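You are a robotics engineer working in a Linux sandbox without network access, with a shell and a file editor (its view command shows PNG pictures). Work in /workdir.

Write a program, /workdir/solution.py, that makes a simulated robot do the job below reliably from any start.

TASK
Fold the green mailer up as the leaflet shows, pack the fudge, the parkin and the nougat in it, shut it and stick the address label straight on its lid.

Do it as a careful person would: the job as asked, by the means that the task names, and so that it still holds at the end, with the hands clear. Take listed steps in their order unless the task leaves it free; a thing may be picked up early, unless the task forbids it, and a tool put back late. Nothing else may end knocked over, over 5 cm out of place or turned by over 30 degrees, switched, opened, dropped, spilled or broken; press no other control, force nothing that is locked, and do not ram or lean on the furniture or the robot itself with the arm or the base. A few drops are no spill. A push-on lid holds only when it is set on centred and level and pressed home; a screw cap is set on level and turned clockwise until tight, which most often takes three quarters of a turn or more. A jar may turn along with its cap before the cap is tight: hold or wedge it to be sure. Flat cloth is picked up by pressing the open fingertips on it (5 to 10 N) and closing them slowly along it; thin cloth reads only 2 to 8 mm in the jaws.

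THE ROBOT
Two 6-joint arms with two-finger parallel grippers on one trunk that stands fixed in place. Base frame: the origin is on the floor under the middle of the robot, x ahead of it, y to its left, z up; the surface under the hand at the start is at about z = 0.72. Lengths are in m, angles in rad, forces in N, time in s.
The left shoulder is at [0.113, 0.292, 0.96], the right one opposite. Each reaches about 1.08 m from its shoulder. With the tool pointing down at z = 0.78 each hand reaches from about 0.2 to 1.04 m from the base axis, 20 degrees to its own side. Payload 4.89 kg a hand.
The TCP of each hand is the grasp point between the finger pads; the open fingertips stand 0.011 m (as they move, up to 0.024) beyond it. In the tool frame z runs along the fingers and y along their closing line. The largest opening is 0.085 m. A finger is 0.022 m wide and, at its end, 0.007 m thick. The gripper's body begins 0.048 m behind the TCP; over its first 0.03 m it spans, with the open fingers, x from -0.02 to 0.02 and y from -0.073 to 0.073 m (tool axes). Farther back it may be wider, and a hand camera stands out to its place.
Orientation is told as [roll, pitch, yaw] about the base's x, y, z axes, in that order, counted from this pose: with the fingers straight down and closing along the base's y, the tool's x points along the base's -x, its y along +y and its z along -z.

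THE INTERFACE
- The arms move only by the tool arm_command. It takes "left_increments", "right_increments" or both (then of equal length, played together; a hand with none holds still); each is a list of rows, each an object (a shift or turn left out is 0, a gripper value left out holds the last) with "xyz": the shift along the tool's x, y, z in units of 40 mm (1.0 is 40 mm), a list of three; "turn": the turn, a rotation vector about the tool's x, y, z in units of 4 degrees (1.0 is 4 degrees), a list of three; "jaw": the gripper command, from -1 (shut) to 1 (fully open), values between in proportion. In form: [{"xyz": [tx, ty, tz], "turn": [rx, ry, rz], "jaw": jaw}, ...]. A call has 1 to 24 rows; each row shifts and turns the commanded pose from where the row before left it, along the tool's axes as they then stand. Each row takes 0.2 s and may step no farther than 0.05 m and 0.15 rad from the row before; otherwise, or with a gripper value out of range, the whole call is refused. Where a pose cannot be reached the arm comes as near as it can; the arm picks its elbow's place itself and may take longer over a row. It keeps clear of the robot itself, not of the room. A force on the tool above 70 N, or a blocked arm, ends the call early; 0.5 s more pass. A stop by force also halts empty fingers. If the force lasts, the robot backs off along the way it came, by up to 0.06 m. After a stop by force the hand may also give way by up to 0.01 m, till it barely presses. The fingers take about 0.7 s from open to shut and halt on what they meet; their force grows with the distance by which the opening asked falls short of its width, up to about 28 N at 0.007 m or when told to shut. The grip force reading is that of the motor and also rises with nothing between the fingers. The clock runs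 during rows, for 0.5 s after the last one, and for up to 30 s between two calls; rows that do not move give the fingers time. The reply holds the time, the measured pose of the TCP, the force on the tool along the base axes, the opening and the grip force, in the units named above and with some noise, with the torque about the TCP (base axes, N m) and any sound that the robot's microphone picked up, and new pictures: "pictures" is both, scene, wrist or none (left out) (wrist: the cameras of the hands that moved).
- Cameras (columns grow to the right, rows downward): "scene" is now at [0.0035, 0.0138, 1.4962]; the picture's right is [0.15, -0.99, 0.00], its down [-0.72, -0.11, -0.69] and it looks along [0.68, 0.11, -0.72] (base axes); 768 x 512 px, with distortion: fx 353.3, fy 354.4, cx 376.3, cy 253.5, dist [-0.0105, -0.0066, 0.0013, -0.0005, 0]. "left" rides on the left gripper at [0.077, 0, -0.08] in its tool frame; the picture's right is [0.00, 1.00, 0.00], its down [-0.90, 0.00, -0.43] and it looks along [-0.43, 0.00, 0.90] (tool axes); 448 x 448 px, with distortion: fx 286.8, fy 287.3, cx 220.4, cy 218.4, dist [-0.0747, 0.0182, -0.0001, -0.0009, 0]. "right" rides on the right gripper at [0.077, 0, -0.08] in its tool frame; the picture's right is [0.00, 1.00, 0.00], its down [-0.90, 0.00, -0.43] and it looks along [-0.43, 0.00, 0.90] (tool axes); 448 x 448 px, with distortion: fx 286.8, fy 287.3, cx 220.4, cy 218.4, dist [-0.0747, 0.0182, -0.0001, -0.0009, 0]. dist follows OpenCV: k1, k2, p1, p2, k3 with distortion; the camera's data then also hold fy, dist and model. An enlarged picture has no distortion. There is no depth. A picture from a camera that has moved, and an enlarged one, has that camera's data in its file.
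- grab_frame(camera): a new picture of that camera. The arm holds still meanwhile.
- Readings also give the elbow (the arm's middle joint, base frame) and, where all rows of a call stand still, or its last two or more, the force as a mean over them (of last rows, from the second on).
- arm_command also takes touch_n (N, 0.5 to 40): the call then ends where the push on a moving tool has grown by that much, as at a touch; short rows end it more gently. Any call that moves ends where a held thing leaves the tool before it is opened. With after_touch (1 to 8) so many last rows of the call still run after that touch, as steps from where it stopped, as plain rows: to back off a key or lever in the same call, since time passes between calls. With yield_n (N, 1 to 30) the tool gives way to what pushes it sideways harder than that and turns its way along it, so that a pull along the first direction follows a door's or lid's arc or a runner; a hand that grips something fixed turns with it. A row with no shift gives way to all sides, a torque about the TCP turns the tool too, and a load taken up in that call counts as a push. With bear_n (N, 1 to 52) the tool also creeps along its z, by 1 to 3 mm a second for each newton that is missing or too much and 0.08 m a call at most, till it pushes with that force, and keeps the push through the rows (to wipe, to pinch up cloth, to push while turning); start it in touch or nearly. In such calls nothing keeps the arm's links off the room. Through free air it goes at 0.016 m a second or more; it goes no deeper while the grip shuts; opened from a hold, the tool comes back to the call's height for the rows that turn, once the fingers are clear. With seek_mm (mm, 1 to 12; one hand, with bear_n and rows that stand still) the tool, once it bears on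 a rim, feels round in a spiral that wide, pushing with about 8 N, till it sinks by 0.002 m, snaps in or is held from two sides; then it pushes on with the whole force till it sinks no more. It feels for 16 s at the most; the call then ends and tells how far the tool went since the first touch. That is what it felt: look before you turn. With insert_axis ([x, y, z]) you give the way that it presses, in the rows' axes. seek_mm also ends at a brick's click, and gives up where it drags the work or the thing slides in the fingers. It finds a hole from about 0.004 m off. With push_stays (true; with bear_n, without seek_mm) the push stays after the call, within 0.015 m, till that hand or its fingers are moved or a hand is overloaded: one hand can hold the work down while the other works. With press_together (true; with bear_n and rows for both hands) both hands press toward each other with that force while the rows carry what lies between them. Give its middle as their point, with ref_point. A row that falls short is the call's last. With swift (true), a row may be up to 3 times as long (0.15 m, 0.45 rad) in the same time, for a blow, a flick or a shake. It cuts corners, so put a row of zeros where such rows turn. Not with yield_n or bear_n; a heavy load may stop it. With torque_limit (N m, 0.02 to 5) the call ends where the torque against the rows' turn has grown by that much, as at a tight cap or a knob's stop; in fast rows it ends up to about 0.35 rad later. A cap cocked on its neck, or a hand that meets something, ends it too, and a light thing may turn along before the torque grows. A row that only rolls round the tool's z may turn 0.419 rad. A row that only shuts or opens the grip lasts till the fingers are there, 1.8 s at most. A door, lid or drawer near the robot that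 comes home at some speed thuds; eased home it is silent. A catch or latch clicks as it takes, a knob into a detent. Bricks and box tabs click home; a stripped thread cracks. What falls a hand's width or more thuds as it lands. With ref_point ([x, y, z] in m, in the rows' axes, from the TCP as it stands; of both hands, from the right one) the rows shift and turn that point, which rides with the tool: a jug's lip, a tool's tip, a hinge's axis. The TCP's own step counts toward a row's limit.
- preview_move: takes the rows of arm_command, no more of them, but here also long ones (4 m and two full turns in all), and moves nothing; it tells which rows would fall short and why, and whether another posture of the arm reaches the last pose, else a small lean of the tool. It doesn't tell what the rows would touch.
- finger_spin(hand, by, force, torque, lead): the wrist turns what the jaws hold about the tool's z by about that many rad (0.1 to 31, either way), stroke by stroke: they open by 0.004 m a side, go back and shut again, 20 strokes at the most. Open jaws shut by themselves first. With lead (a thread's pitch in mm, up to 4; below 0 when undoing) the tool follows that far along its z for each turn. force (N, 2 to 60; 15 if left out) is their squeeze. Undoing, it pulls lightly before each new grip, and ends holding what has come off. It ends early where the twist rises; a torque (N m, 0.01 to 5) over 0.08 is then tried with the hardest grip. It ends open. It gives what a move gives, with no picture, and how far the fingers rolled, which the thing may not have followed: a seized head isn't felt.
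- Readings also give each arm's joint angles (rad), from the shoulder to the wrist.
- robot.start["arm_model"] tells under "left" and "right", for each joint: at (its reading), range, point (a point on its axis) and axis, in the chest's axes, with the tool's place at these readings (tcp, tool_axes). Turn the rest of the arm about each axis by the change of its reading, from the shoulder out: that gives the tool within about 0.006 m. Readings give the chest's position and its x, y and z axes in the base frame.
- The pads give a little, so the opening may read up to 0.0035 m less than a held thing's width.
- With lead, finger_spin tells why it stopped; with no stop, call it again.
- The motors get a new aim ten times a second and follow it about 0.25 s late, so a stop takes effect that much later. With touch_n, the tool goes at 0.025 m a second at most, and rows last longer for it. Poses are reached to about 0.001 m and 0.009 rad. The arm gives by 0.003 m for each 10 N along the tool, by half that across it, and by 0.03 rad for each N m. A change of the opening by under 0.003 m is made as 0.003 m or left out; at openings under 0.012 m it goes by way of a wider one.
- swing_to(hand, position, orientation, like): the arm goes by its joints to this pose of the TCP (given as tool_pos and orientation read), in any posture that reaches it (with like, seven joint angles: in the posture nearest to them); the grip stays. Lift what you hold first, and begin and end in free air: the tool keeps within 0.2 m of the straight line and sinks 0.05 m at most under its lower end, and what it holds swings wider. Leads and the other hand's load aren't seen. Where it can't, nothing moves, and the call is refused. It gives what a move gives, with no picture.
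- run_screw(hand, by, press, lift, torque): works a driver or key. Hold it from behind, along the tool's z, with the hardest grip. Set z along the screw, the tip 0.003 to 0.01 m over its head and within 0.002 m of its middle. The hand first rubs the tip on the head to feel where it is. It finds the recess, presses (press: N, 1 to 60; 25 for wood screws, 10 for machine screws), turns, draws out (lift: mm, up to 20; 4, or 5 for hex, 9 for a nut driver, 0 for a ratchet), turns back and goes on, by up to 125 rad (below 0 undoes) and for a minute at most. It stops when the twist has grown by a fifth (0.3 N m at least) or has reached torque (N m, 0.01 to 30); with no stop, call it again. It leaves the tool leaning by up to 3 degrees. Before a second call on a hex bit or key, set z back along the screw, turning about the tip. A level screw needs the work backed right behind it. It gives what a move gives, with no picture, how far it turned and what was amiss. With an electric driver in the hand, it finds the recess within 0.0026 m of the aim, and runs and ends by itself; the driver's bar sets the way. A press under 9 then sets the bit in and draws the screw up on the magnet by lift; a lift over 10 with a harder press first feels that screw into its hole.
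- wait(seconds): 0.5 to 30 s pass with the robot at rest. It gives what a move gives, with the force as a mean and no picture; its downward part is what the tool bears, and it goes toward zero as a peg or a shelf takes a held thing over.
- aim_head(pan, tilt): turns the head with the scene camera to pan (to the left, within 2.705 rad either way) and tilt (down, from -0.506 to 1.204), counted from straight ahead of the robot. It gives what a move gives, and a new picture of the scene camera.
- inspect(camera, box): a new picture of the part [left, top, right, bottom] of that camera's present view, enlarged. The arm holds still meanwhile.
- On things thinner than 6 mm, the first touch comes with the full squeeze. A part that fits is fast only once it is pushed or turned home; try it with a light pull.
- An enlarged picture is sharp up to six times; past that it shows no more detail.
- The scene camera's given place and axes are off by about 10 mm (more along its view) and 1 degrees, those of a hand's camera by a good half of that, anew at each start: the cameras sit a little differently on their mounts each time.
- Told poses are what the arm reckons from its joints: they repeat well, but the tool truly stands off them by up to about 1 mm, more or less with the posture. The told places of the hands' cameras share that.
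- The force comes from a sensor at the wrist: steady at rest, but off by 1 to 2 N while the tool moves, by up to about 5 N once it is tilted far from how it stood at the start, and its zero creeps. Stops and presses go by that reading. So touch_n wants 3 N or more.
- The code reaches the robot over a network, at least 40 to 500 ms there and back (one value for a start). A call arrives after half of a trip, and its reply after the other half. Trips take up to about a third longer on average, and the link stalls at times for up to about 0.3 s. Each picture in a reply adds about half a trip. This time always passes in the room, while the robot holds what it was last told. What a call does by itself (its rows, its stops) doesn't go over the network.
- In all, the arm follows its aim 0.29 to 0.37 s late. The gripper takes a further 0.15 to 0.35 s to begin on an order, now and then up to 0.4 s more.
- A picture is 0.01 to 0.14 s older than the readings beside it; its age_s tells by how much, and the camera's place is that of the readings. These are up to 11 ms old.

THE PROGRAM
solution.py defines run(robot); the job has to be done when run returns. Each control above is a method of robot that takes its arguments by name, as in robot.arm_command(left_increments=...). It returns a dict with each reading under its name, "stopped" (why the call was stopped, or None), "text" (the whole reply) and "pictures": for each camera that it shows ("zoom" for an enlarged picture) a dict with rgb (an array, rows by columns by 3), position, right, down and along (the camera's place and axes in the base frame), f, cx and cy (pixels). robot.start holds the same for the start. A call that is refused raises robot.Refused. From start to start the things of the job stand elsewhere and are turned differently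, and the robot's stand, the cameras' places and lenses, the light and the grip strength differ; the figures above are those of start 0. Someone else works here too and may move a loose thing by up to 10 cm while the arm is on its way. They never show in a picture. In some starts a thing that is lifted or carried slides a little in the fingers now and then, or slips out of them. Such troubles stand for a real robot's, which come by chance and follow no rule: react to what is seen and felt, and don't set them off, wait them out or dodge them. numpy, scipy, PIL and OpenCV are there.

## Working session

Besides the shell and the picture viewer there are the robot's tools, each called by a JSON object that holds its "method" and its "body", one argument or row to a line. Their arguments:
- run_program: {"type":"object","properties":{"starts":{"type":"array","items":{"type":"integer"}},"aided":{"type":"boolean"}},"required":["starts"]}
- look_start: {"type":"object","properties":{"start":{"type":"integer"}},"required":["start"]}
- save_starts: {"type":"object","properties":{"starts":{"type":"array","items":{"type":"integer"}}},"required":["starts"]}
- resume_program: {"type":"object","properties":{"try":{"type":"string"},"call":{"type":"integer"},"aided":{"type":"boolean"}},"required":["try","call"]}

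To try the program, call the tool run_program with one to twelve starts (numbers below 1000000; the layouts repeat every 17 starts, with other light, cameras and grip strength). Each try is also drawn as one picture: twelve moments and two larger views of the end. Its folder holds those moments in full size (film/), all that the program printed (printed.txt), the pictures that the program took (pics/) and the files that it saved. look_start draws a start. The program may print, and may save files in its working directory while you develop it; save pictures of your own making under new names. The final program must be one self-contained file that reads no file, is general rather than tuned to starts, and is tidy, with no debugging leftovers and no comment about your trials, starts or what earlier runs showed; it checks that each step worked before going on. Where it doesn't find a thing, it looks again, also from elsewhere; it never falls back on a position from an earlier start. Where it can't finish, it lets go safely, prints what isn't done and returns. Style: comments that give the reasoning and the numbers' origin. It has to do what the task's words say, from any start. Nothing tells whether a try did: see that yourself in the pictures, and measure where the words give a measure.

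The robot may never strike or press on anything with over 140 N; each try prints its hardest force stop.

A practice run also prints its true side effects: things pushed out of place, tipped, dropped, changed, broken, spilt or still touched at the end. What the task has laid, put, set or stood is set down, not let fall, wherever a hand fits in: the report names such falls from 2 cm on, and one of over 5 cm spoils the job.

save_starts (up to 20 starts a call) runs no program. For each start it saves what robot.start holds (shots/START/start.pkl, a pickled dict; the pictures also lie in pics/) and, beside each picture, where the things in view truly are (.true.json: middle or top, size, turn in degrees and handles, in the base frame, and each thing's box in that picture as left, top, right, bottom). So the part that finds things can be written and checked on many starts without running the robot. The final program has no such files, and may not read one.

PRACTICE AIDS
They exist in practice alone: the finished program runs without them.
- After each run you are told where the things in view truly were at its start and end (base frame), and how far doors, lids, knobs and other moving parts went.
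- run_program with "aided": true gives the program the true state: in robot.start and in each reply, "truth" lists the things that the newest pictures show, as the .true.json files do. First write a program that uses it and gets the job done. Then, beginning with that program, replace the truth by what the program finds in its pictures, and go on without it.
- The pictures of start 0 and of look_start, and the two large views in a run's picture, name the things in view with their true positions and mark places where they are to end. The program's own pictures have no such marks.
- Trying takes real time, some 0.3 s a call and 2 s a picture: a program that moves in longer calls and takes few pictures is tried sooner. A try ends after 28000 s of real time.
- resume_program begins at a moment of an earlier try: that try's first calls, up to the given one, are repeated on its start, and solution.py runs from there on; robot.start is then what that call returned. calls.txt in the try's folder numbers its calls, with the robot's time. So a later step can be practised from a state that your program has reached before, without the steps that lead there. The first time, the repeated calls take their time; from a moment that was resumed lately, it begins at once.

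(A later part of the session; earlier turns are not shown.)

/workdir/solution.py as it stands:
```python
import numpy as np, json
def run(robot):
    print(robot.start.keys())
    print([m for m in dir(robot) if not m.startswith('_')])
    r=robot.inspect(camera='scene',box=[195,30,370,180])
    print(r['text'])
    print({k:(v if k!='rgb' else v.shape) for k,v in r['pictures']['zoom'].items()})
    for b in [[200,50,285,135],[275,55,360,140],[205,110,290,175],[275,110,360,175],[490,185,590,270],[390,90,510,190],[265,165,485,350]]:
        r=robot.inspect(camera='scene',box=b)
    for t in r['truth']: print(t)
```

View /workdir/tmp/a.png

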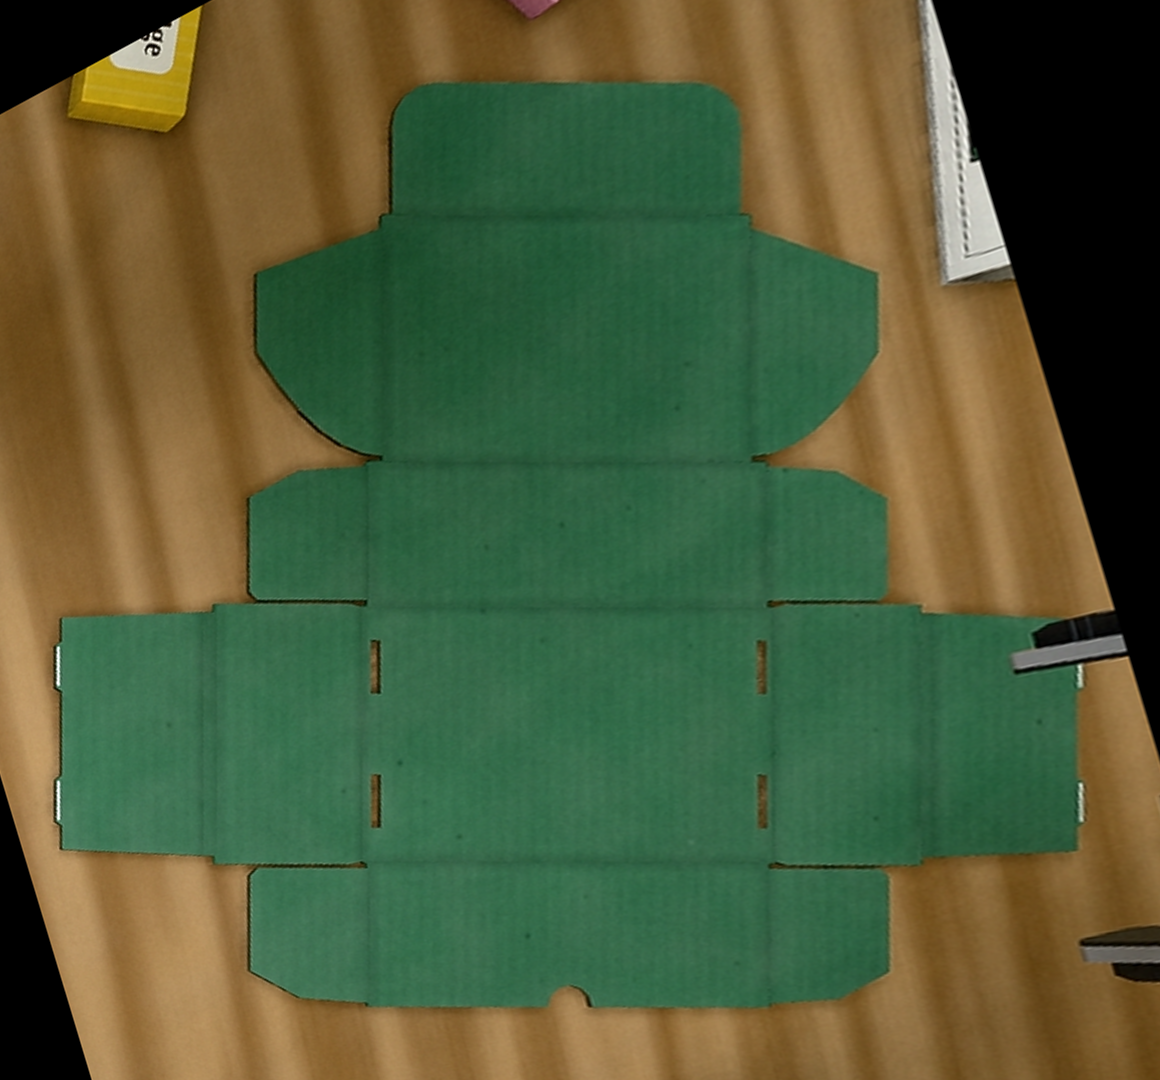

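```bash
cd /workdir
mkdir -p src; cat > src/base.py <<'E'
import numpy as np
import cv2
from scipy.spatial.transform import Rotation as Rot
HANDS=('left','right')
DOWN=np.diag([-1.,1.,-1.])
def rot(axis,deg):
    a=np.asarray({'x':(1,0,0),'y':(0,1,0),'z':(0,0,1)}[axis] if isinstance(axis,str) else axis,float)
    return Rot.from_rotvec(a/np.linalg.norm(a)*np.radians(deg)).as_matrix()
def V(*a): return np.array(a,float)
class Rig:
    def __init__(s,robot):
        s.robot=robot; s.r=dict(robot.start); s.cmd={h:s.pose(h) for h in HANDS}; s.n=0
    def pose(s,h):
        return np.array(s.r[h+'_tool_pos']),Rot.from_euler('xyz',s.r[h+'_orientation']).as_matrix()@DOWN
    def force(s,h): return np.array(s.r[h+'_wrist_force'])
    def call(s,name,**kw):
        r=getattr(s.robot,name)(**kw); s.r.update(r); s.n+=1; return r
    def move(s,step=0.04,turn=0.14,sync=False,**kw):
        """kw: left/right = list of (p,R[,jaw])"""
        paths={h:kw.pop(h) for h in HANDS if h in kw}
        if sync:
            for h in paths: s.cmd[h]=s.pose(h)
        cur={h:s.cmd[h] for h in paths}; rows={h:[] for h in paths}; ends={h:[] for h in paths}
        for k in range(max(map(len,paths.values()))):
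            g={h:w[min(k,len(w)-1)] for h,w in paths.items()}
            ws={h:Rot.from_matrix(cur[h][1].T@g[h][1]).as_rotvec() for h in paths}
            n=max(1,*[int(np.ceil(max(np.linalg.norm(g[h][0]-cur[h][0])/step,np.linalg.norm(ws[h])/turn))) for h in paths])
            for h in paths:
                p,R=cur[h]; d=(g[h][0]-p)/n; dR=Rot.from_rotvec(ws[h]/n).as_matrix()
                for i in range(n):
                    row={'xyz':list(R.T@d/0.04),'turn':list(np.degrees(ws[h]/n)/4)}
                    if len(g[h])>2: row['jaw']=g[h][2]/0.0425-1
                    p,R=p+d,R@dR; rows[h].append(row); ends[h].append((p,R))
                cur[h]=(p,R)
        N=len(next(iter(rows.values())))
        for i in range(0,N,24):
            k2=dict(kw)
            if i+24<N: k2.pop('pictures',None)
            r=s.call('arm_command',**{h+'_increments':rows[h][i:i+24] for h in paths},**k2)
            for h in paths: s.cmd[h]=ends[h][min(i+23,N-1)]
            if r['stopped'] or 'bear_n' in kw:
                for h in paths: s.cmd[h]=s.pose(h)
            if r['stopped']: print('  stopped:',r['stopped']); break
        return r
    def truth(s):
        return {t['name'].replace('green mailer ','').replace('green ',''):t for t in s.r['truth']}
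    def rep(s,tag,hands=HANDS):
        o=f'[{s.n}] {tag} t={s.r["t"]:.1f}'
        for h in hands:
            p,R=s.pose(h)
            o+=f' |{h[0]} p={np.round(p*1000,1)} e={np.round((p-s.cmd[h][0])*1000,1)} F={s.force(h)}'
        if 'truth' in s.r:
            T=s.truth()
            o+='\n      '+' '.join(f"{''.join(w[0] for w in n.split())}={t['now']:.0f}" for n,t in sorted(T.items()) if 'now' in t and abs(t['now'])>0.5)
            if 'mailer' in T: o+=f" box={T['mailer']['centre']},{T['mailer']['yaw']},{T['mailer']['tilt']}"
        for l in s.r['text'].split('\n'):
            if not l.startswith(('t:','left_','right_','chest','head','truth')): o+='\n      >'+l[:300]
        print(o)
np.set_printoptions(suppress=True,linewidth=200)
E
cat > src/exp.py <<'E'
def run(robot):
    g=Rig(robot); m=g.truth()['mailer']; c=V(*m['centre']); c[2]=0.72; B=rot('z',m['yaw'])
    d=-90-m['yaw']
    p=c+B@V(0,0.05,0)
    R=rot('z',-d/2)@DOWN
    g.move(right=[(p+V(0,0,0.025),R)]); g.rep('above',['right'])
    r=g.move(right=[(p+V(0,0,0.0),R)],touch_n=4,step=0.003); g.rep('touch',['right']); print(r['text'])
    r=g.move(right=[g.cmd['right']]*3); g.rep('still',['right'])
    r=g.move(right=[(g.cmd['right'][0]-V(0,0,0.002),R)]); g.rep('2mm',['right'])
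    for i in range(3):
        r=g.move(right=[g.cmd['right']]*3); g.rep('still',['right'])
    z=g.cmd['right'][0][2]
    R2=rot('z',d/2)@DOWN
    g.move(right=[(V(0.60+0.05,0.05,z),R2)],step=0.015,turn=0.08); g.rep('slid',['right'])
    g.move(right=[(V(0.60+0.05,0.05,z+0.1),R2),(V(0.5,-0.25,0.95),DOWN,0)],pictures='scene'); g.rep('up',['right'])
E
cat src/base.py src/exp.py > solution.py
```

```text
(no output)
```

{"method": "run_program", "body": {
  "starts": [0],
  "aided": true
}}

```text
start 0: the program ran to its end; ended at 19 s after 9 calls; force stops 0; side effects: none; picture: runs/003_start0/film.png
truly, at the start (base frame, m): green mailer middle [0.65, 0.095, 0.721], turned -128.0 degrees; fudge middle [0.744, 0.534, 0.728], turned 142.0 degrees; green mailer inside top [0.653, 0.093, 0.723], turned -128.0 degrees; parkin middle [0.876, 0.477, 0.728], turned 165.0 degrees; nougat middle [0.885, 0.56, 0.728], turned 175.0 degrees; address label middle [0.806, -0.307, 0.795], turned -115.0 degrees; green mailer right outer wall middle [0.564, -0.016, 0.721], turned to 0.0 degrees (shut 90.0, open 0.0); green mailer right wall top middle [0.54, -0.047, 0.721], turned to 0.0 degrees (shut 90.0, open 0.0); green mailer right inner wall middle [0.516, -0.078, 0.721], turned to 0.0 degrees (shut 90.0, open 0.0); green mailer right back ear middle [0.65, -0.067, 0.721], turned to 0.0 degrees (shut 90.0, open 0.0); green mailer right front ear middle [0.493, 0.054, 0.721], turned to -0.0 degrees (shut 90.0, open 0.0); green mailer back wall middle [0.73, 0.034, 0.721], turned to -0.0 degrees (shut 90.0, open 0.0); green mailer front wall middle [0.571, 0.157, 0.721], turned to 0.0 degrees (shut 90.0, open 0.0); green mailer right lid wing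 middle [0.735, -0.122, 0.721], turned to 0.0 degrees (shut 90.0, open 0.0); green mailer left front ear middle [0.65, 0.258, 0.721], turned to -0.0 degrees (shut 90.0, open 0.0); green mailer lid middle [0.808, -0.027, 0.721], turned to -0.0 degrees (shut 90.0, open 0.0)
truly, at the end (base frame, m): green mailer middle [0.637, 0.09, 0.722], turned -126.0 degrees; fudge middle [0.744, 0.534, 0.728], turned 142.0 degrees; green mailer inside top [0.64, 0.087, 0.723], turned -126.0 degrees; parkin middle [0.876, 0.477, 0.728], turned 165.0 degrees; nougat middle [0.885, 0.56, 0.728], turned 175.0 degrees; address label middle [0.806, -0.307, 0.795], turned -115.0 degrees; green mailer right inner wall middle [0.508, -0.088, 0.722], turned to 0.0 degrees (shut 90.0, open 0.0); green mailer right wall top middle [0.531, -0.056, 0.722], turned to 0.0 degrees (shut 90.0, open 0.0); green mailer right back ear middle [0.641, -0.073, 0.722], turned to 0.0 degrees (shut 90.0, open 0.0); green mailer right outer wall middle [0.554, -0.024, 0.722], turned to 0.0 degrees (shut 90.0, open 0.0); green mailer right lid wing middle [0.728, -0.124, 0.722], turned to 0.0 degrees (shut 90.0, open 0.0); green mailer right front ear middle [0.481, 0.043, 0.722], turned to 0.0 degrees (shut 90.0, open 0.0); green mailer left front ear middle [0.632, 0.252, 0.722], turned to 0.0 degrees (shut 90.0, open 0.0); label feeder middle [0.84, -0.323, 0.757], turned -115.0 degrees; green mailer front wall middle [0.555, 0.148, 0.722], turned to 0.0 degrees (shut 90.0, open 0.0); green mailer back wall middle [0.718, 0.031, 0.722], turned to -0.0 degrees (shut 90.0, open 0.0)
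truly, parts that move: green mailer right outer wall turns from 90 (shut) to 0 (open) degrees: 0 at the start, 0 to 0 on the way, 0 at the end; green mailer right wall top turns from 90 (shut) to 0 (open) degrees: 0 at the start, 0 to 0 on the way, 0 at the end; green mailer right inner wall turns from 90 (shut) to 0 (open) degrees: 0 at the start, 0 to 0 on the way, 0 at the end; green mailer right back ear turns from 90 (shut) to 0 (open) degrees: 0 at the start, 0 to 0 on the way, 0 at the end; green mailer right front ear turns from 90 (shut) to 0 (open) degrees: -0 at the start, -0 to -0 on the way, 0 at the end; green mailer back wall turns from 90 (shut) to 0 (open) degrees: -0 at the start, -0 to -0 on the way, -0 at the end; green mailer front wall turns from 90 (shut) to 0 (open) degrees: 0 at the start, 0 to 0 on the way, 0 at the end; green mailer right lid wing turns from 90 (shut) to 0 (open) degrees: 0 at the start, 0 to 0 on the way, 0 at the end
about the tool's z of: [2.094, -3.84]
      >stopped in row 7 (right hand): the force on the tool changed by as much as was asked; the commanded pose now lies on the row's line, as far along as the tool got
t: 4.8
left_tool_pos: [0.4702, 0.4435, 1.0076]
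left_orientation: [0.0, -0.002, 0.002]
left_wrist_force: [-0.2, 0.3, 0.1]
left_ft_torque: [-0.06, -0.04, -0.02]
left_opening: 0.0852
left_finger_force: 0.2
left_joint angles: [-0.389, -0.195, 0.0, 2.098, 1.904, 1.571, -0.387]
left_elbow: [-0.0139, 0.382, 1.3771]
right_tool_pos: [0.6897, 0.0643, 0.7339]
right_orientation: [0.002, 0.002, -0.328]
right_wrist_force: [0.0, 0.0, 0.9]
right_ft_torque: [-0.02, 0.0, 0.01]
right_opening: 0.0852
right_finger_force: 0.5
right_joint angles: [0.485, 0.993, 0.0, 1.161, 2.155, 1.569, 0.815]
right_elbow: [0.372, -0.248, 1.1921]
right joints allow a turn about the tool's z of: [2.094, -3.84]
chest position: [-0.0, 0.0, 0.9599]
chest axes: [[1.0, 0.0, 0.0], [0.0, 1.0, 0.0], [0.0, 0.0, 1.0]]
head pan, tilt: [0.154, 0.81]
stopped in row 7 (right hand): the force on the tool changed by as much as was asked; the commanded pose now lies on the row's line, as far along as the tool got
[3] still t=6.5 |r p=[689.7  64.3 734. ] e=[0.  0.  0.1] F=[-0.2 -0.1  0.8]
       box=[0.65, 0.095, 0.721],-128.0,0
      >right joints allow a turn about the tool's z of: [2.094, -3.84]
[4] 2mm t=7.6 |r p=[689.8  64.6 733.7] e=[0.1 0.3 1.8] F=[-1.3 -0.3  4.7]
       box=[0.65, 0.095, 0.721],-128.0,0
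      >right joints allow a turn about the tool's z of: [2.094, -3.84]
[5] still t=9.3 |r p=[689.8  64.6 733.7] e=[0.1 0.3 1.8] F=[-1.  -0.4  4.7]
       box=[0.65, 0.095, 0.721],-128.0,0
      >right joints allow a turn about the tool's z of: [2.094, -3.84]
[6] still t=10.8 |r p=[689.8  64.6 733.7] e=[0.1 0.3 1.8] F=[-1.  -0.2  4.2]
       box=[0.65, 0.095, 0.721],-128.0,0
      >right joints allow a turn about the tool's z of: [2.094, -3.84]
[7] still t=12.5 |r p=[689.8  64.6 733.7] e=[0.1 0.3 1.8] F=[-1.1  0.   4.4]
       box=[0.65, 0.095, 0.721],-128.0,0
      >right joints allow a turn about the tool's z of: [2.094, -3.84]
[8] slid t=15.3 |r p=[649.9  50.3 733.7] e=[-0.1  0.3  1.8] F=[2.4 1.3 5.2]
       box=[0.637, 0.09, 0.721],-126.0,0
      >right joints allow a turn about the tool's z of: [2.793, -3.142]
[9] up t=18.7 |r p=[ 498.  -248.9  949.5] e=[-2.   1.1 -0.5] F=[ 0.2 -0.3  0. ]
       box=[0.637, 0.09, 0.722],-126.0,0
      >right joints allow a turn about the tool's z of: [2.967, -3.142]
```

```bash
cd /workdir; python3 - <<'E'
s=open('src/base.py').read()
s=s.replace("""            if r['stopped'] or 'bear_n' in kw:
                for h in paths: s.cmd[h]=s.pose(h)
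            if r['stopped']: print('  stopped:',r['stopped']); break
""","""            if r['stopped']:
                for h in paths:
                    pts=[start[h]]+ends[h]; q=s.pose(h)[0]; best=None
                    for a,b in zip(pts[i:i+24],pts[i+1:i+25]):
                        d=b[0]-a[0]; t=np.clip((q-a[0])@d/max(d@d,1e-12),0,1); e=np.linalg.norm(a[0]+t*d-q)
                        if best is None or e<best[0]: best=(e,a[0]+t*d,a[1]@Rot.from_rotvec(t*Rot.from_matrix(a[1].T@b[1]).as_rotvec()).as_matrix())
                    s.cmd[h]=best[1:]
                break
""").replace("rows={h:[] for h in paths};","start=dict(cur); rows={h:[] for h in paths};")
s=s.replace("('t:','left_','right_','chest','head','truth')): o+='\\n      >'+l[:300]","('t:','left_','right_','chest','head','truth','left joints','right joints')): o+='\\n      >'+l.replace('the force on the tool changed by as much as was asked; the commanded pose now lies on the row','touch')[:300]")
s=s.replace("        print(o)\n","        log(o)\n")
s+="""
def log(*a):
    with open('log.txt','a') as f: print(*a,file=f)
"""
open('src/base.py','w').write(s)
E
cat > src/exp.py <<'E'
def run(robot):
    g=Rig(robot); m=g.truth()['mailer']; c=V(*m['centre']); c[2]=0.72; B=rot('z',m['yaw'])
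    p=c+B@V(0,0.04,0); R=DOWN
    g.move(right=[(p+V(0,0,0.04),R,0)])
    g.move(right=[(p+V(0,0,0.01),R)],touch_n=4,step=0.003); g.rep('touch',['right'])
    q=g.cmd['right'][0]
    for dz,d in [(0.003,V(0,-0.03,0)),(0.008,V(0,-0.03,0))]:
        g.move(right=[(q-V(0,0,dz),R)]*3); g.rep('press',['right'])
        q=q+d
        g.move(right=[(q-V(0,0,dz),R)],step=0.005); g.rep('drag',['right'])
    g.move(right=[(q+V(0,0,0.02),R)])
    m=g.truth()['mailer']; c=V(*m['centre']); c[2]=0.72; B=rot('z',m['yaw'])
    p=c+B@V(0,0.10,0)
    g.move(right=[(p+V(0,0,0.04),R),(V(p[0],p[1],q[2]-0.008),R)],step=0.01); g.rep('pin',['right'])
    # left: closed, tool y along box y
    RL=B@rot('z',180)@DOWN
    e=c+B@V(0.04,-0.1366-0.007-0.008,0)
    g.move(left=[(e+V(0,0,0.1),RL,0),(e+V(0,0,0.035),RL,0)])
    g.move(left=[(e+V(0,0,0.01),RL)],touch_n=3,step=0.002); g.rep('table')
    e=g.cmd['left'][0]+V(0,0,0.0002)
    g.move(left=[(e,RL)])
    g.move(left=[(e+B@V(0,0.015,0),RL)],touch_n=4,step=0.001); g.rep('edge')
    e=g.cmd['left'][0]; L=0.0726
    for a in [0,4,8,12,16,20,25,30,35,40]:
        a_=np.radians(a); r=L-0.0012
        g.move(left=[(e+B@V(0,L-r*np.cos(a_),r*np.sin(a_)),RL)],step=0.003); g.rep(f'arc {a}')
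    g.move(left=[(g.cmd['left'][0]+B@V(0,-0.04,0),RL)],pictures='both'); g.rep('off')
    g.call('wait',seconds=10); g.rep('wait')
E
cat src/base.py src/exp.py > solution.py
cat > last.sh <<'E'
d=$(ls -d /workdir/runs/*/ | tail -1); echo $d; cat $d/log.txt; tail -20 $d/printed.txt
E
```

```text
(no output)
```

{"method": "run_program", "body": {
  "starts": [0],
  "aided": true
}}

```text
start 0: the program ran to its end; ended at 56 s after 24 calls; force stops 0; side effects: tuck box back is still touched; picture: runs/004_start0/film.png
truly, at the start (base frame, m): green mailer middle [0.65, 0.095, 0.721], turned -128.0 degrees; fudge middle [0.744, 0.534, 0.728], turned 142.0 degrees; green mailer inside top [0.653, 0.093, 0.723], turned -128.0 degrees; parkin middle [0.876, 0.477, 0.728], turned 165.0 degrees; nougat middle [0.885, 0.56, 0.728], turned 175.0 degrees; address label middle [0.806, -0.307, 0.795], turned -115.0 degrees; green mailer right outer wall middle [0.564, -0.016, 0.721], turned to 0.0 degrees (shut 90.0, open 0.0); green mailer right wall top middle [0.54, -0.047, 0.721], turned to 0.0 degrees (shut 90.0, open 0.0); green mailer right inner wall middle [0.516, -0.078, 0.721], turned to 0.0 degrees (shut 90.0, open 0.0); green mailer right back ear middle [0.65, -0.067, 0.721], turned to 0.0 degrees (shut 90.0, open 0.0); green mailer right front ear middle [0.493, 0.054, 0.721], turned to -0.0 degrees (shut 90.0, open 0.0); green mailer back wall middle [0.73, 0.034, 0.721], turned to -0.0 degrees (shut 90.0, open 0.0); green mailer front wall middle [0.571, 0.157, 0.721], turned to 0.0 degrees (shut 90.0, open 0.0); green mailer right lid wing middle [0.735, -0.122, 0.721], turned to 0.0 degrees (shut 90.0, open 0.0); green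 mailer left front ear middle [0.65, 0.258, 0.721], turned to -0.0 degrees (shut 90.0, open 0.0); green mailer lid middle [0.808, -0.027, 0.721], turned to -0.0 degrees (shut 90.0, open 0.0)
truly, at the end (base frame, m): green mailer middle [0.658, 0.048, 0.721], turned -127.0 degrees; green mailer inside top [0.661, 0.046, 0.723], turned -127.0 degrees; parkin middle [0.876, 0.477, 0.728], turned 165.0 degrees; nougat middle [0.885, 0.56, 0.728], turned 175.0 degrees; green mailer back wall middle [0.738, -0.012, 0.721], turned to -0.0 degrees (shut 90.0, open 0.0); green mailer front wall middle [0.577, 0.108, 0.722], turned to 0.0 degrees (shut 90.0, open 0.0); green mailer lid middle [0.817, -0.072, 0.721], turned to 0.0 degrees (shut 90.0, open 0.0); green mailer right front ear middle [0.501, 0.004, 0.722], turned to 0.0 degrees (shut 90.0, open 0.0); green mailer right back ear middle [0.66, -0.115, 0.722], turned to 0.0 degrees (shut 90.0, open 0.0); green mailer left back ear middle [0.814, 0.092, 0.722], turned to 0.0 degrees (shut 90.0, open 0.0); green mailer right lid wing middle [0.746, -0.167, 0.722], turned to 0.0 degrees (shut 90.0, open 0.0); green mailer left lid wing middle [0.889, 0.024, 0.722], turned to 0.0 degrees (shut 90.0, open 0.0); green mailer right outer wall middle [0.574, -0.064, 0.721], turned to -0.0 degrees (shut 90.0, open 0.0); green mailer left outer wall middle [0.741, 0.16, 0.721], turned to -0.0 degrees (shut 90.0, open 0.0); green mailer tuck flap middle [0.894, -0.129, 0.721], turned to -0.0 degrees (shut 90.0, open 0.0); green mailer right wall top middle [0.55, -0.096, 0.721], turned to 0.0 degrees (shut 90.0, open 0.0)
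truly, parts that move: green mailer right outer wall turns from 90 (shut) to 0 (open) degrees: 0 at the start, 0 to 0 on the way, -0 at the end; green mailer right wall top turns from 90 (shut) to 0 (open) degrees: 0 at the start, 0 to 0 on the way, 0 at the end; green mailer right inner wall turns from 90 (shut) to 0 (open) degrees: 0 at the start, 0 to 0 on the way, 0 at the end; green mailer right back ear turns from 90 (shut) to 0 (open) degrees: 0 at the start, 0 to 0 on the way, 0 at the end; green mailer right front ear turns from 90 (shut) to 0 (open) degrees: -0 at the start, -0 to -0 on the way, 0 at the end; green mailer back wall turns from 90 (shut) to 0 (open) degrees: -0 at the start, -0 to -0 on the way, -0 at the end; green mailer front wall turns from 90 (shut) to 0 (open) degrees: 0 at the start, 0 to 0 on the way, 0 at the end; green mailer right lid wing turns from 90 (shut) to 0 (open) degrees: 0 at the start, 0 to 0 on the way, 0 at the end
```

```bash
cd /workdir; sh last.sh
```

```text
/workdir/runs/004_start0/
[2] touch t=4.8 |r p=[681.6  70.8 746.9] e=[0.1 0.4 0. ] F=[0.2 0.1 1.4]
       box=[0.65, 0.095, 0.721],-128.0,0
      >stopped in row 7 (right hand): touch's line, as far along as the tool got
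[3] press t=6.4 |r p=[681.5  70.8 746.8] e=[-0.   0.4  2.9] F=[-1.2 -1.   6.3]
       box=[0.65, 0.095, 0.721],-128.0,0
[4] drag t=8.6 |r p=[682.6  42.  746.6] e=[1.1 1.6 2.7] F=[0.3 2.3 4.9]
       box=[0.651, 0.074, 0.721],-127.0,0
[5] press t=10.2 |r p=[682.6  41.9 746.4] e=[1.1 1.5 7.5] F=[-1.6  1.  15.2]
       box=[0.651, 0.074, 0.721],-127.0,0
[6] drag t=12.5 |r p=[683.   13.3 746.5] e=[1.5 2.9 7.6] F=[-1.8  4.  17.5]
       box=[0.652, 0.052, 0.721],-127.0,0
[8] pin t=16.5 |r p=[733.   -9.1 746.5] e=[1.1 0.1 7.6] F=[-2.7 -2.  16. ]
       box=[0.652, 0.051, 0.722],-127.0,0
[10] table t=22.4 |l p=[506.9 110.  744.4] e=[ 0.  -0.3  0. ] F=[-0.3  0.1  0.7] |r p=[733.   -9.1 746.7] e=[1.1 0.1 7.8] F=[-0.2 -0.1  1.7]
       box=[0.652, 0.051, 0.721],-127.0,0
      >stopped in row 8 (left hand): touch's line, as far along as the tool got
[12] edge t=27.9 |l p=[518.1 102.  744.4] e=[-0.7  0.7 -0.2] F=[-0.8  1.1  0.2] |r p=[733.   -9.1 746.7] e=[1.1 0.1 7.8] F=[ 0.6 -0.3  1.1]
       box=[0.657, 0.049, 0.722],-127.0,0
[13] arc 0 t=29.1 |l p=[519.3 101.2 744.4] e=[-0.5  0.7 -0.2] F=[-0.8  0.8  0.4] |r p=[733.   -9.1 746.7] e=[1.1 0.1 7.8] F=[ 0.4 -0.4  1.1]
       box=[0.658, 0.048, 0.722],-127.0,0
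[14] arc 4 t=30.5 |l p=[519.3 101.1 749. ] e=[-0.6  0.7 -0.6] F=[-0.2 -0.1 -0.4] |r p=[733.   -9.1 746.7] e=[1.1 0.1 7.8] F=[ 0.3 -0.1  0.7]
       box=[0.658, 0.048, 0.722],-127.0,0
[15] arc 8 t=31.9 |l p=[520.3 100.5 754. ] e=[-0.   0.4 -0.5] F=[-0.1  0.3 -0.1] |r p=[733.   -9.1 746.7] e=[1.1 0.1 7.8] F=[ 0.2 -0.3  1.2]
       box=[0.658, 0.048, 0.722],-127.0,0
[16] arc 12 t=33.3 |l p=[520.5  99.6 758.9] e=[-0.5 -0.  -0.5] F=[ 0.1  0.  -0.4] |r p=[733.   -9.1 746.7] e=[1.1 0.1 7.8] F=[ 0.5 -0.2  1.1]
       box=[0.658, 0.048, 0.721],-127.0,0
[17] arc 16 t=34.7 |l p=[521.5  98.9 763.6] e=[-0.5  0.  -0.7] F=[-0.2  0.  -0.5] |r p=[733.   -9.1 746.7] e=[1.1 0.1 7.8] F=[ 0.4 -0.2  1.1]
       box=[0.658, 0.048, 0.721],-127.0,0
[18] arc 20 t=36.1 |l p=[523.1  98.  768.8] e=[-0.1  0.1 -0.2] F=[-0.1  0.2 -0.4] |r p=[733.   -9.1 746.7] e=[1.1 0.1 7.8] F=[ 0.3 -0.3  1.1]
       box=[0.658, 0.048, 0.721],-127.0,0
[19] arc 25 t=37.7 |l p=[524.6  97.  774.7] e=[-0.5  0.5 -0.1] F=[-0.3 -0.1 -0.4] |r p=[733.   -9.1 746.7] e=[1.1 0.1 7.8] F=[ 0.1 -0.7  1. ]
       box=[0.658, 0.048, 0.721],-127.0,0
[20] arc 30 t=39.3 |l p=[527.2  95.4 779.8] e=[-0.2  0.6 -0.5] F=[-0.3 -0.1 -0.4] |r p=[733.   -9.1 746.7] e=[1.1 0.1 7.8] F=[ 0.1 -0.4  1.1]
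       box=[0.658, 0.048, 0.721],-127.0,0
[21] arc 35 t=41.0 |l p=[529.8  93.3 785.2] e=[-0.3  0.5 -0.4] F=[-0.1  0.2 -0.6] |r p=[733.   -9.1 746.7] e=[1.1 0.1 7.8] F=[ 0.2 -0.2  1.1]
       box=[0.658, 0.048, 0.721],-127.0,0
[22] arc 40 t=42.7 |l p=[533.4  90.4 789.7] e=[ 0.3 -0.1 -0.8] F=[-0.2  0.1 -0.6] |r p=[733.   -9.1 746.7] e=[1.1 0.1 7.8] F=[ 0.3 -0.5  1.1]
       box=[0.658, 0.048, 0.721],-127.0,0
[23] off t=44.1 |l p=[501.2 114.6 789.9] e=[ 0.   0.  -0.6] F=[-0.1  0.1  0. ] |r p=[733.   -9.1 746.8] e=[1.1 0.1 7.9] F=[ 0.6 -0.5  0.8]
       box=[0.658, 0.048, 0.721],-127.0,0
[24] wait t=55.3 |l p=[501.3 114.5 789.9] e=[ 0.1 -0.1 -0.6] F=[ 0.2  0.1 -0.1] |r p=[733.   -9.1 746.7] e=[1.1 0.1 7.8] F=[ 0.4 -0.5  1.2]
       box=[0.658, 0.048, 0.721],-127.0,0
```

```bash
cd /workdir
cat > src/exp.py <<'E'
def run(robot):
    g=Rig(robot); m=g.truth()['mailer']; c=V(*m['centre']); c[2]=0.72; B=rot('z',m['yaw'])
    g.move(right=[g.cmd['right']]*5,bear_n=20,push_stays=True); g.rep('pin')
    RL=B@rot('z',180)@DOWN
    e=c+B@V(0.04,-0.1366-0.007-0.008,0)
    g.move(left=[(e+V(0,0,0.1),RL,0),(e+V(0,0,0.035),RL,0)])
    g.move(left=[(e+V(0,0,0.01),RL)],touch_n=3,step=0.002); g.rep('table')
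    e=g.cmd['left'][0]+V(0,0,0.000)
    g.move(left=[(e+B@V(0,0.015,0),RL)],touch_n=4,step=0.001); g.rep('edge')
    e=g.cmd['left'][0]; L=0.0726
    for a in [0,2,4,8,12,16,20,25,30,35,40]:
        a_=np.radians(a); r=L-0.002
        g.move(left=[(e+B@V(0,L-r*np.cos(a_),r*np.sin(a_)),RL)],step=0.003); g.rep(f'arc {a}')
    g.move(left=[(g.cmd['left'][0]+B@V(0,-0.04,0),RL)],pictures='both'); g.rep('off')
    g.call('wait',seconds=10); g.rep('wait')
E
cat src/base.py src/exp.py > solution.py
```

```text
(no output)
```

{"method": "resume_program", "body": {
  "try": "004_start0",
  "call": 8,
  "aided": true
}}

```text
start 0: the program ran to its end; ended at 54 s after 17 calls; force stops 0; side effects: tuck box back is still touched; picture: runs/005_start0/film.png
truly, at the start (base frame, m): green mailer middle [0.65, 0.095, 0.721], turned -128.0 degrees; fudge middle [0.744, 0.534, 0.728], turned 142.0 degrees; green mailer inside top [0.653, 0.093, 0.723], turned -128.0 degrees; parkin middle [0.876, 0.477, 0.728], turned 165.0 degrees; nougat middle [0.885, 0.56, 0.728], turned 175.0 degrees; address label middle [0.806, -0.307, 0.795], turned -115.0 degrees; green mailer right outer wall middle [0.564, -0.016, 0.721], turned to 0.0 degrees (shut 90.0, open 0.0); green mailer right wall top middle [0.54, -0.047, 0.721], turned to 0.0 degrees (shut 90.0, open 0.0); green mailer right inner wall middle [0.516, -0.078, 0.721], turned to 0.0 degrees (shut 90.0, open 0.0); green mailer right back ear middle [0.65, -0.067, 0.721], turned to 0.0 degrees (shut 90.0, open 0.0); green mailer right front ear middle [0.493, 0.054, 0.721], turned to -0.0 degrees (shut 90.0, open 0.0); green mailer back wall middle [0.73, 0.034, 0.721], turned to -0.0 degrees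 (shut 90.0, open 0.0); green mailer front wall middle [0.571, 0.157, 0.721], turned to 0.0 degrees (shut 90.0, open 0.0); green mailer right lid wing middle [0.735, -0.122, 0.721], turned to 0.0 degrees (shut 90.0, open 0.0); green mailer left front ear middle [0.65, 0.258, 0.721], turned to -0.0 degrees (shut 90.0, open 0.0); green mailer lid middle [0.808, -0.027, 0.721], turned to -0.0 degrees (shut 90.0, open 0.0)
truly, at the end (base frame, m): green mailer middle [0.652, 0.052, 0.722], turned -127.0 degrees; green mailer inside top [0.656, 0.049, 0.723], turned -127.0 degrees; parkin middle [0.876, 0.477, 0.728], turned 165.0 degrees; nougat middle [0.885, 0.56, 0.728], turned 175.0 degrees; green mailer back wall middle [0.733, -0.009, 0.721], turned to -0.0 degrees (shut 90.0, open 0.0); green mailer lid middle [0.812, -0.069, 0.721], turned to 0.0 degrees (shut 90.0, open 0.0); green mailer front wall middle [0.572, 0.112, 0.722], turned to 0.0 degrees (shut 90.0, open 0.0); green mailer left back ear middle [0.809, 0.095, 0.722], turned to 0.0 degrees (shut 90.0, open 0.0); green mailer right back ear middle [0.654, -0.111, 0.722], turned to 0.0 degrees (shut 90.0, open 0.0); green mailer right front ear middle [0.496, 0.008, 0.722], turned to 0.0 degrees (shut 90.0, open 0.0); green mailer left lid wing middle [0.884, 0.026, 0.722], turned to 0.0 degrees (shut 90.0, open 0.0); green mailer right lid wing middle [0.74, -0.164, 0.722], turned to 0.0 degrees (shut 90.0, open 0.0); green mailer left outer wall middle [0.737, 0.163, 0.722], turned to 0.0 degrees (shut 90.0, open 0.0); green mailer right outer wall middle [0.568, -0.06, 0.722], turned to 0.0 degrees (shut 90.0, open 0.0); green mailer tuck flap middle [0.888, -0.126, 0.722], turned to -0.0 degrees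 (shut 90.0, open 0.0); green mailer right wall top middle [0.544, -0.092, 0.722], turned to -0.0 degrees (shut 90.0, open 0.0)
truly, parts that move: green mailer right outer wall turns from 90 (shut) to 0 (open) degrees: 0 at the start, 0 to 0 on the way, 0 at the end; green mailer right wall top turns from 90 (shut) to 0 (open) degrees: 0 at the start, 0 to 0 on the way, -0 at the end; green mailer right inner wall turns from 90 (shut) to 0 (open) degrees: 0 at the start, 0 to 0 on the way, 0 at the end; green mailer right back ear turns from 90 (shut) to 0 (open) degrees: 0 at the start, 0 to 0 on the way, 0 at the end; green mailer right front ear turns from 90 (shut) to 0 (open) degrees: -0 at the start, -0 to -0 on the way, 0 at the end; green mailer back wall turns from 90 (shut) to 0 (open) degrees: -0 at the start, -0 to -0 on the way, -0 at the end; green mailer front wall turns from 90 (shut) to 0 (open) degrees: 0 at the start, 0 to 0 on the way, 0 at the end; green mailer right lid wing turns from 90 (shut) to 0 (open) degrees: 0 at the start, 0 to 0 on the way, 0 at the end
```

```bash
cd /workdir; sh last.sh
```

```text
/workdir/runs/005_start0/
[1] pin t=18.6 |l p=[ 469.7  443.5 1007.9] e=[-0.1  0.   0.1] F=[0.  0.4 0.1] |r p=[733.   -8.7 746.5] e=[ 0.   0.  -0.1] F=[-3.7 -2.6 19.9]
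       box=[0.652, 0.051, 0.722],-127.0,0
[3] table t=24.4 |l p=[506.6 109.9 744.5] e=[-0.3 -0.4  0. ] F=[-0.3  0.3  0.4] |r p=[733.   -8.7 746.5] e=[ 0.   0.  -0.1] F=[-3.6 -2.5 20. ]
       box=[0.652, 0.051, 0.722],-127.0,0
      >stopped in row 8 (left hand): touch's line, as far along as the tool got
[4] edge t=25.8 |l p=[506.6 109.9 744.6] e=[-0.3 -0.4  0.1] F=[0.1 0.4 0.1] |r p=[733.   -8.7 746.5] e=[ 0.   0.  -0.1] F=[-3.6 -2.7 19.4]
       box=[0.652, 0.051, 0.722],-127.0,0
      >stopped in row 2 (left hand): touch's line, as far along as the tool got
[5] arc 0 t=27.0 |l p=[508.5 109.2 744.5] e=[0.  0.1 0. ] F=[ 0.   0.  -0.1] |r p=[733.   -8.7 746.5] e=[ 0.   0.  -0.1] F=[-3.8 -2.6 19.9]
       box=[0.652, 0.051, 0.722],-127.0,0
[6] arc 2 t=28.3 |l p=[508.1 109.2 747. ] e=[-0.4  0.2  0. ] F=[-0.2 -0.2 -0.1] |r p=[733.   -8.7 746.5] e=[ 0.   0.  -0.1] F=[-3.4 -2.5 19.8]
       box=[0.652, 0.051, 0.722],-127.0,0
[7] arc 4 t=29.5 |l p=[509.1 109.3 749.2] e=[ 0.5  0.3 -0.2] F=[ 0.   0.  -0.5] |r p=[733.   -8.7 746.5] e=[ 0.   0.  -0.1] F=[-3.5 -2.6 19.9]
       box=[0.652, 0.051, 0.722],-127.0,0
[8] arc 8 t=30.9 |l p=[509.4 108.5 754.2] e=[ 0.4 -0.2 -0.1] F=[ 0.6  0.  -0.8] |r p=[733.   -8.7 746.5] e=[ 0.   0.  -0.1] F=[-3.6 -2.7 20. ]
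       box=[0.652, 0.051, 0.722],-127.0,0
[9] arc 12 t=32.3 |l p=[510.  107.7 758.8] e=[ 0.3 -0.4 -0.4] F=[ 0.1  0.1 -0.2] |r p=[733.   -8.7 746.5] e=[ 0.   0.  -0.1] F=[-3.3 -2.4 19.8]
       box=[0.652, 0.051, 0.722],-127.0,0
[10] arc 16 t=33.7 |l p=[510.8 106.8 764.4] e=[ 0.1 -0.6  0.4] F=[0.  0.2 0.1] |r p=[733.   -8.7 746.5] e=[ 0.   0.  -0.1] F=[-3.4 -2.6 19.5]
       box=[0.652, 0.051, 0.722],-127.0,0
[11] arc 20 t=35.2 |l p=[511.9 106.4 768.7] e=[ 0.  -0.1  0.1] F=[-0.2  0.2 -0.4] |r p=[733.   -8.7 746.5] e=[ 0.   0.  -0.1] F=[-3.5 -2.6 19.9]
       box=[0.652, 0.051, 0.722],-127.0,0
[12] arc 25 t=36.8 |l p=[513.9 105.2 774.1] e=[ 0.1  0.1 -0.2] F=[ 0.   0.  -0.4] |r p=[733.   -8.7 746.5] e=[ 0.   0.  -0.1] F=[-3.4 -2.4 20.2]
       box=[0.652, 0.051, 0.722],-127.0,0
[13] arc 30 t=38.4 |l p=[516.1 103.4 780.1] e=[0.1 0.  0.3] F=[ 0.2  0.  -0.2] |r p=[733.   -8.7 746.5] e=[ 0.   0.  -0.1] F=[-3.7 -2.3 20.1]
       box=[0.652, 0.051, 0.722],-127.0,0
[14] arc 35 t=40.0 |l p=[518.7 101.1 784.4] e=[ 0.  -0.3 -0.6] F=[ 0.3  0.1 -0.3] |r p=[733.   -8.7 746.5] e=[ 0.   0.  -0.1] F=[-3.5 -2.4 19.9]
       box=[0.652, 0.051, 0.722],-127.0,0
[15] arc 40 t=41.5 |l p=[521.5  99.5 789.2] e=[-0.2  0.4 -0.7] F=[-0.2  0.2 -0.5] |r p=[733.   -8.7 746.5] e=[ 0.   0.  -0.1] F=[-3.4 -2.5 20.2]
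       box=[0.652, 0.051, 0.722],-127.0,0
[16] off t=42.8 |l p=[489.6 123.4 789.7] e=[-0.1  0.2 -0.2] F=[-0.1 -0.5  0.1] |r p=[733.   -8.7 746.5] e=[ 0.   0.  -0.1] F=[-3.4 -2.9 19.7]
       box=[0.652, 0.051, 0.722],-127.0,0
[17] wait t=53.9 |l p=[489.2 123.2 789.4] e=[-0.5  0.  -0.5] F=[0.2 0.  0. ] |r p=[733.1  -8.6 746.5] e=[ 0.1  0.1 -0.1] F=[-2.8 -2.9 19.8]
       box=[0.652, 0.052, 0.722],-127.0,0
```

```bash
cd /workdir; cat >> src/base.py <<'E'
def tipd(o): return 0.024-0.013*(o/0.085)**2.2
class Bx:
    def __init__(s,g):
        s.g=g; s.upd()
    def upd(s):
        m=s.g.truth()['mailer']; s.c=V(*m['centre']); s.c[2]=0.72; s.B=rot('z',m['yaw'])
    def P(s,*a): return s.c+s.B@V(*a)/1000
    def rep(s,tag,*hands):
        g=s.g; o=f'[{g.n}] {tag}'
        for h in hands:
            p,R=g.pose(h)
            o+=f' |{h[0]} p={np.round((p-s.c)@s.B*1000,1)} e={np.round((p-g.cmd[h][0])@s.B*1000,1)} F={np.round(g.force(h)@s.B,1)} o={g.r[h+"_opening"]*1000:.1f}'
        T=g.truth()
        o+=' '+' '.join(f"{''.join(w[0] for w in n.split())}={t['now']:.0f}" for n,t in sorted(T.items()) if 'now' in t and abs(t['now'])>0.5)
        if 'mailer' in T: o+=f" box={np.round((V(*T['mailer']['centre'])-s.c)@s.B*1000)},{T['mailer']['yaw']},{T['mailer']['tilt']}"
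        for l in g.r['text'].split('\n'):
            if not l.startswith(('t:','left_','right_','chest','head','truth','left joints','right joints')): o+=' >'+('TOUCH' if 'changed by as much' in l else l[:200])
        log(' '.join(o.split()))
E
cat > src/exp.py <<'E'
def run(robot):
    g=Rig(robot); b=Bx(g); B=b.B
    g.move(right=[g.cmd['right']]*5,bear_n=25,push_stays=True)
    for (op,tilt,inter) in [(0,0,0.001),(0,0,0.003),(0.085,5,0.003)]:
        log('---',op,tilt,inter)
        RL=B@rot('x',tilt)@rot('z',180)@DOWN
        e=b.P(40,-136.6-8+(op*500 if op else -7),tipd(op)*1000+(5 if op else 0))
        g.move(left=[(e+V(0,0,0.1),RL,op),(e+V(0,0,0.01),RL,op)])
        g.move(left=[(e+V(0,0,-0.01),RL)],touch_n=3,step=0.002); b.rep('table','left')
        e=g.cmd['left'][0]+V(0,0,0.0005)
        g.move(left=[(e,RL)])
        g.move(left=[(e+B@V(0,0.02,0),RL)],touch_n=4,step=0.001); b.rep('edge','left')
        e=g.cmd['left'][0]; L=0.0726
        for a in [0,2,4,8,12,16,20,25,30,35,40]:
            a_=np.radians(a); r=L-inter
            g.move(left=[(e+B@V(0,L-r*np.cos(a_),r*np.sin(a_)),RL)],step=0.003); b.rep(f'arc {a}','left')
            if a>=8 and g.truth()['front wall']['now']<1: break
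        g.move(left=[(g.cmd['left'][0]+B@V(0,-0.02,0),RL)]); b.rep('off','left')
        g.call('wait',seconds=10); b.rep('wait')
        if g.truth()['front wall']['now']>1: break
E
cat src/base.py src/exp.py > solution.py
```

```text
(no output)
```

{"method": "resume_program", "body": {
  "try": "004_start0",
  "call": 8,
  "aided": true
}}

```text
start 0: the program ran to its end; ended at 96 s after 35 calls; force stops 0; side effects: tuck box back is still touched; picture: runs/006_start0/film.png
truly, at the start (base frame, m): green mailer middle [0.65, 0.095, 0.721], turned -128.0 degrees; fudge middle [0.744, 0.534, 0.728], turned 142.0 degrees; green mailer inside top [0.653, 0.093, 0.723], turned -128.0 degrees; parkin middle [0.876, 0.477, 0.728], turned 165.0 degrees; nougat middle [0.885, 0.56, 0.728], turned 175.0 degrees; address label middle [0.806, -0.307, 0.795], turned -115.0 degrees; green mailer right outer wall middle [0.564, -0.016, 0.721], turned to 0.0 degrees (shut 90.0, open 0.0); green mailer right wall top middle [0.54, -0.047, 0.721], turned to 0.0 degrees (shut 90.0, open 0.0); green mailer right inner wall middle [0.516, -0.078, 0.721], turned to 0.0 degrees (shut 90.0, open 0.0); green mailer right back ear middle [0.65, -0.067, 0.721], turned to 0.0 degrees (shut 90.0, open 0.0); green mailer right front ear middle [0.493, 0.054, 0.721], turned to -0.0 degrees (shut 90.0, open 0.0); green mailer back wall middle [0.73, 0.034, 0.721], turned to -0.0 degrees (shut 90.0, open 0.0); green mailer front wall middle [0.571, 0.157, 0.721], turned to 0.0 degrees (shut 90.0, open 0.0); green mailer right lid wing middle [0.735, -0.122, 0.721], turned to 0.0 degrees (shut 90.0, open 0.0); green mailer left front ear middle [0.65, 0.258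, 0.721], turned to -0.0 degrees (shut 90.0, open 0.0); green mailer lid middle [0.808, -0.027, 0.721], turned to -0.0 degrees (shut 90.0, open 0.0)
truly, at the end (base frame, m): green mailer middle [0.655, 0.05, 0.722], turned -126.0 degrees; fudge middle [0.744, 0.534, 0.728], turned 142.0 degrees; green mailer inside top [0.658, 0.047, 0.723], turned -126.0 degrees; parkin middle [0.876, 0.477, 0.728], turned 165.0 degrees; nougat middle [0.885, 0.56, 0.728], turned 175.0 degrees; green mailer back wall middle [0.736, -0.01, 0.721], turned to -0.0 degrees (shut 90.0, open 0.0); green mailer front wall middle [0.575, 0.109, 0.73], turned to 13.3 degrees (shut 90.0, open 0.0); green mailer lid middle [0.816, -0.069, 0.721], turned to 0.0 degrees (shut 90.0, open 0.0); green mailer right front ear middle [0.5, 0.004, 0.73], turned to -0.0 degrees (shut 90.0, open 0.0); green mailer left back ear middle [0.811, 0.094, 0.722], turned to 0.0 degrees (shut 90.0, open 0.0); green mailer right back ear middle [0.658, -0.113, 0.722], turned to 0.0 degrees (shut 90.0, open 0.0); green mailer left lid wing middle [0.887, 0.027, 0.722], turned to 0.0 degrees (shut 90.0, open 0.0); green mailer right lid wing middle [0.745, -0.165, 0.722], turned to 0.0 degrees (shut 90.0, open 0.0); green mailer left outer wall middle [0.738, 0.162, 0.722], turned to 0.4 degrees (shut 90.0, open 0.0); green mailer right outer wall middle [0.572, -0.063, 0.722], turned to 0.4 degrees (shut 90.0, open 0.0); green mailer left front ear middle [0.653, 0.212, 0.73], turned to -0.0 degrees (shut 90.0, open 0.0)
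truly, parts that move: green mailer right outer wall turns from 90 (shut) to 0 (open) degrees: 0 at the start, 0 to 1.5 on the way, 0.4 at the end; green mailer right wall top turns from 90 (shut) to 0 (open) degrees: 0 at the start, 0 to 0 on the way, 0 at the end; green mailer right inner wall turns from 90 (shut) to 0 (open) degrees: 0 at the start, 0 to 0 on the way, 0 at the end; green mailer right back ear turns from 90 (shut) to 0 (open) degrees: 0 at the start, 0 to 0 on the way, 0 at the end; green mailer right front ear turns from 90 (shut) to 0 (open) degrees: -0 at the start, -0.1 to -0 on the way, -0 at the end; green mailer back wall turns from 90 (shut) to 0 (open) degrees: -0 at the start, -0 to 8 on the way, -0 at the end; green mailer front wall turns from 90 (shut) to 0 (open) degrees: 0 at the start, -0.4 to 36.1 on the way, 13.3 at the end; green mailer right lid wing turns from 90 (shut) to 0 (open) degrees: 0 at the start, 0 to 0 on the way, 0 at the end
```

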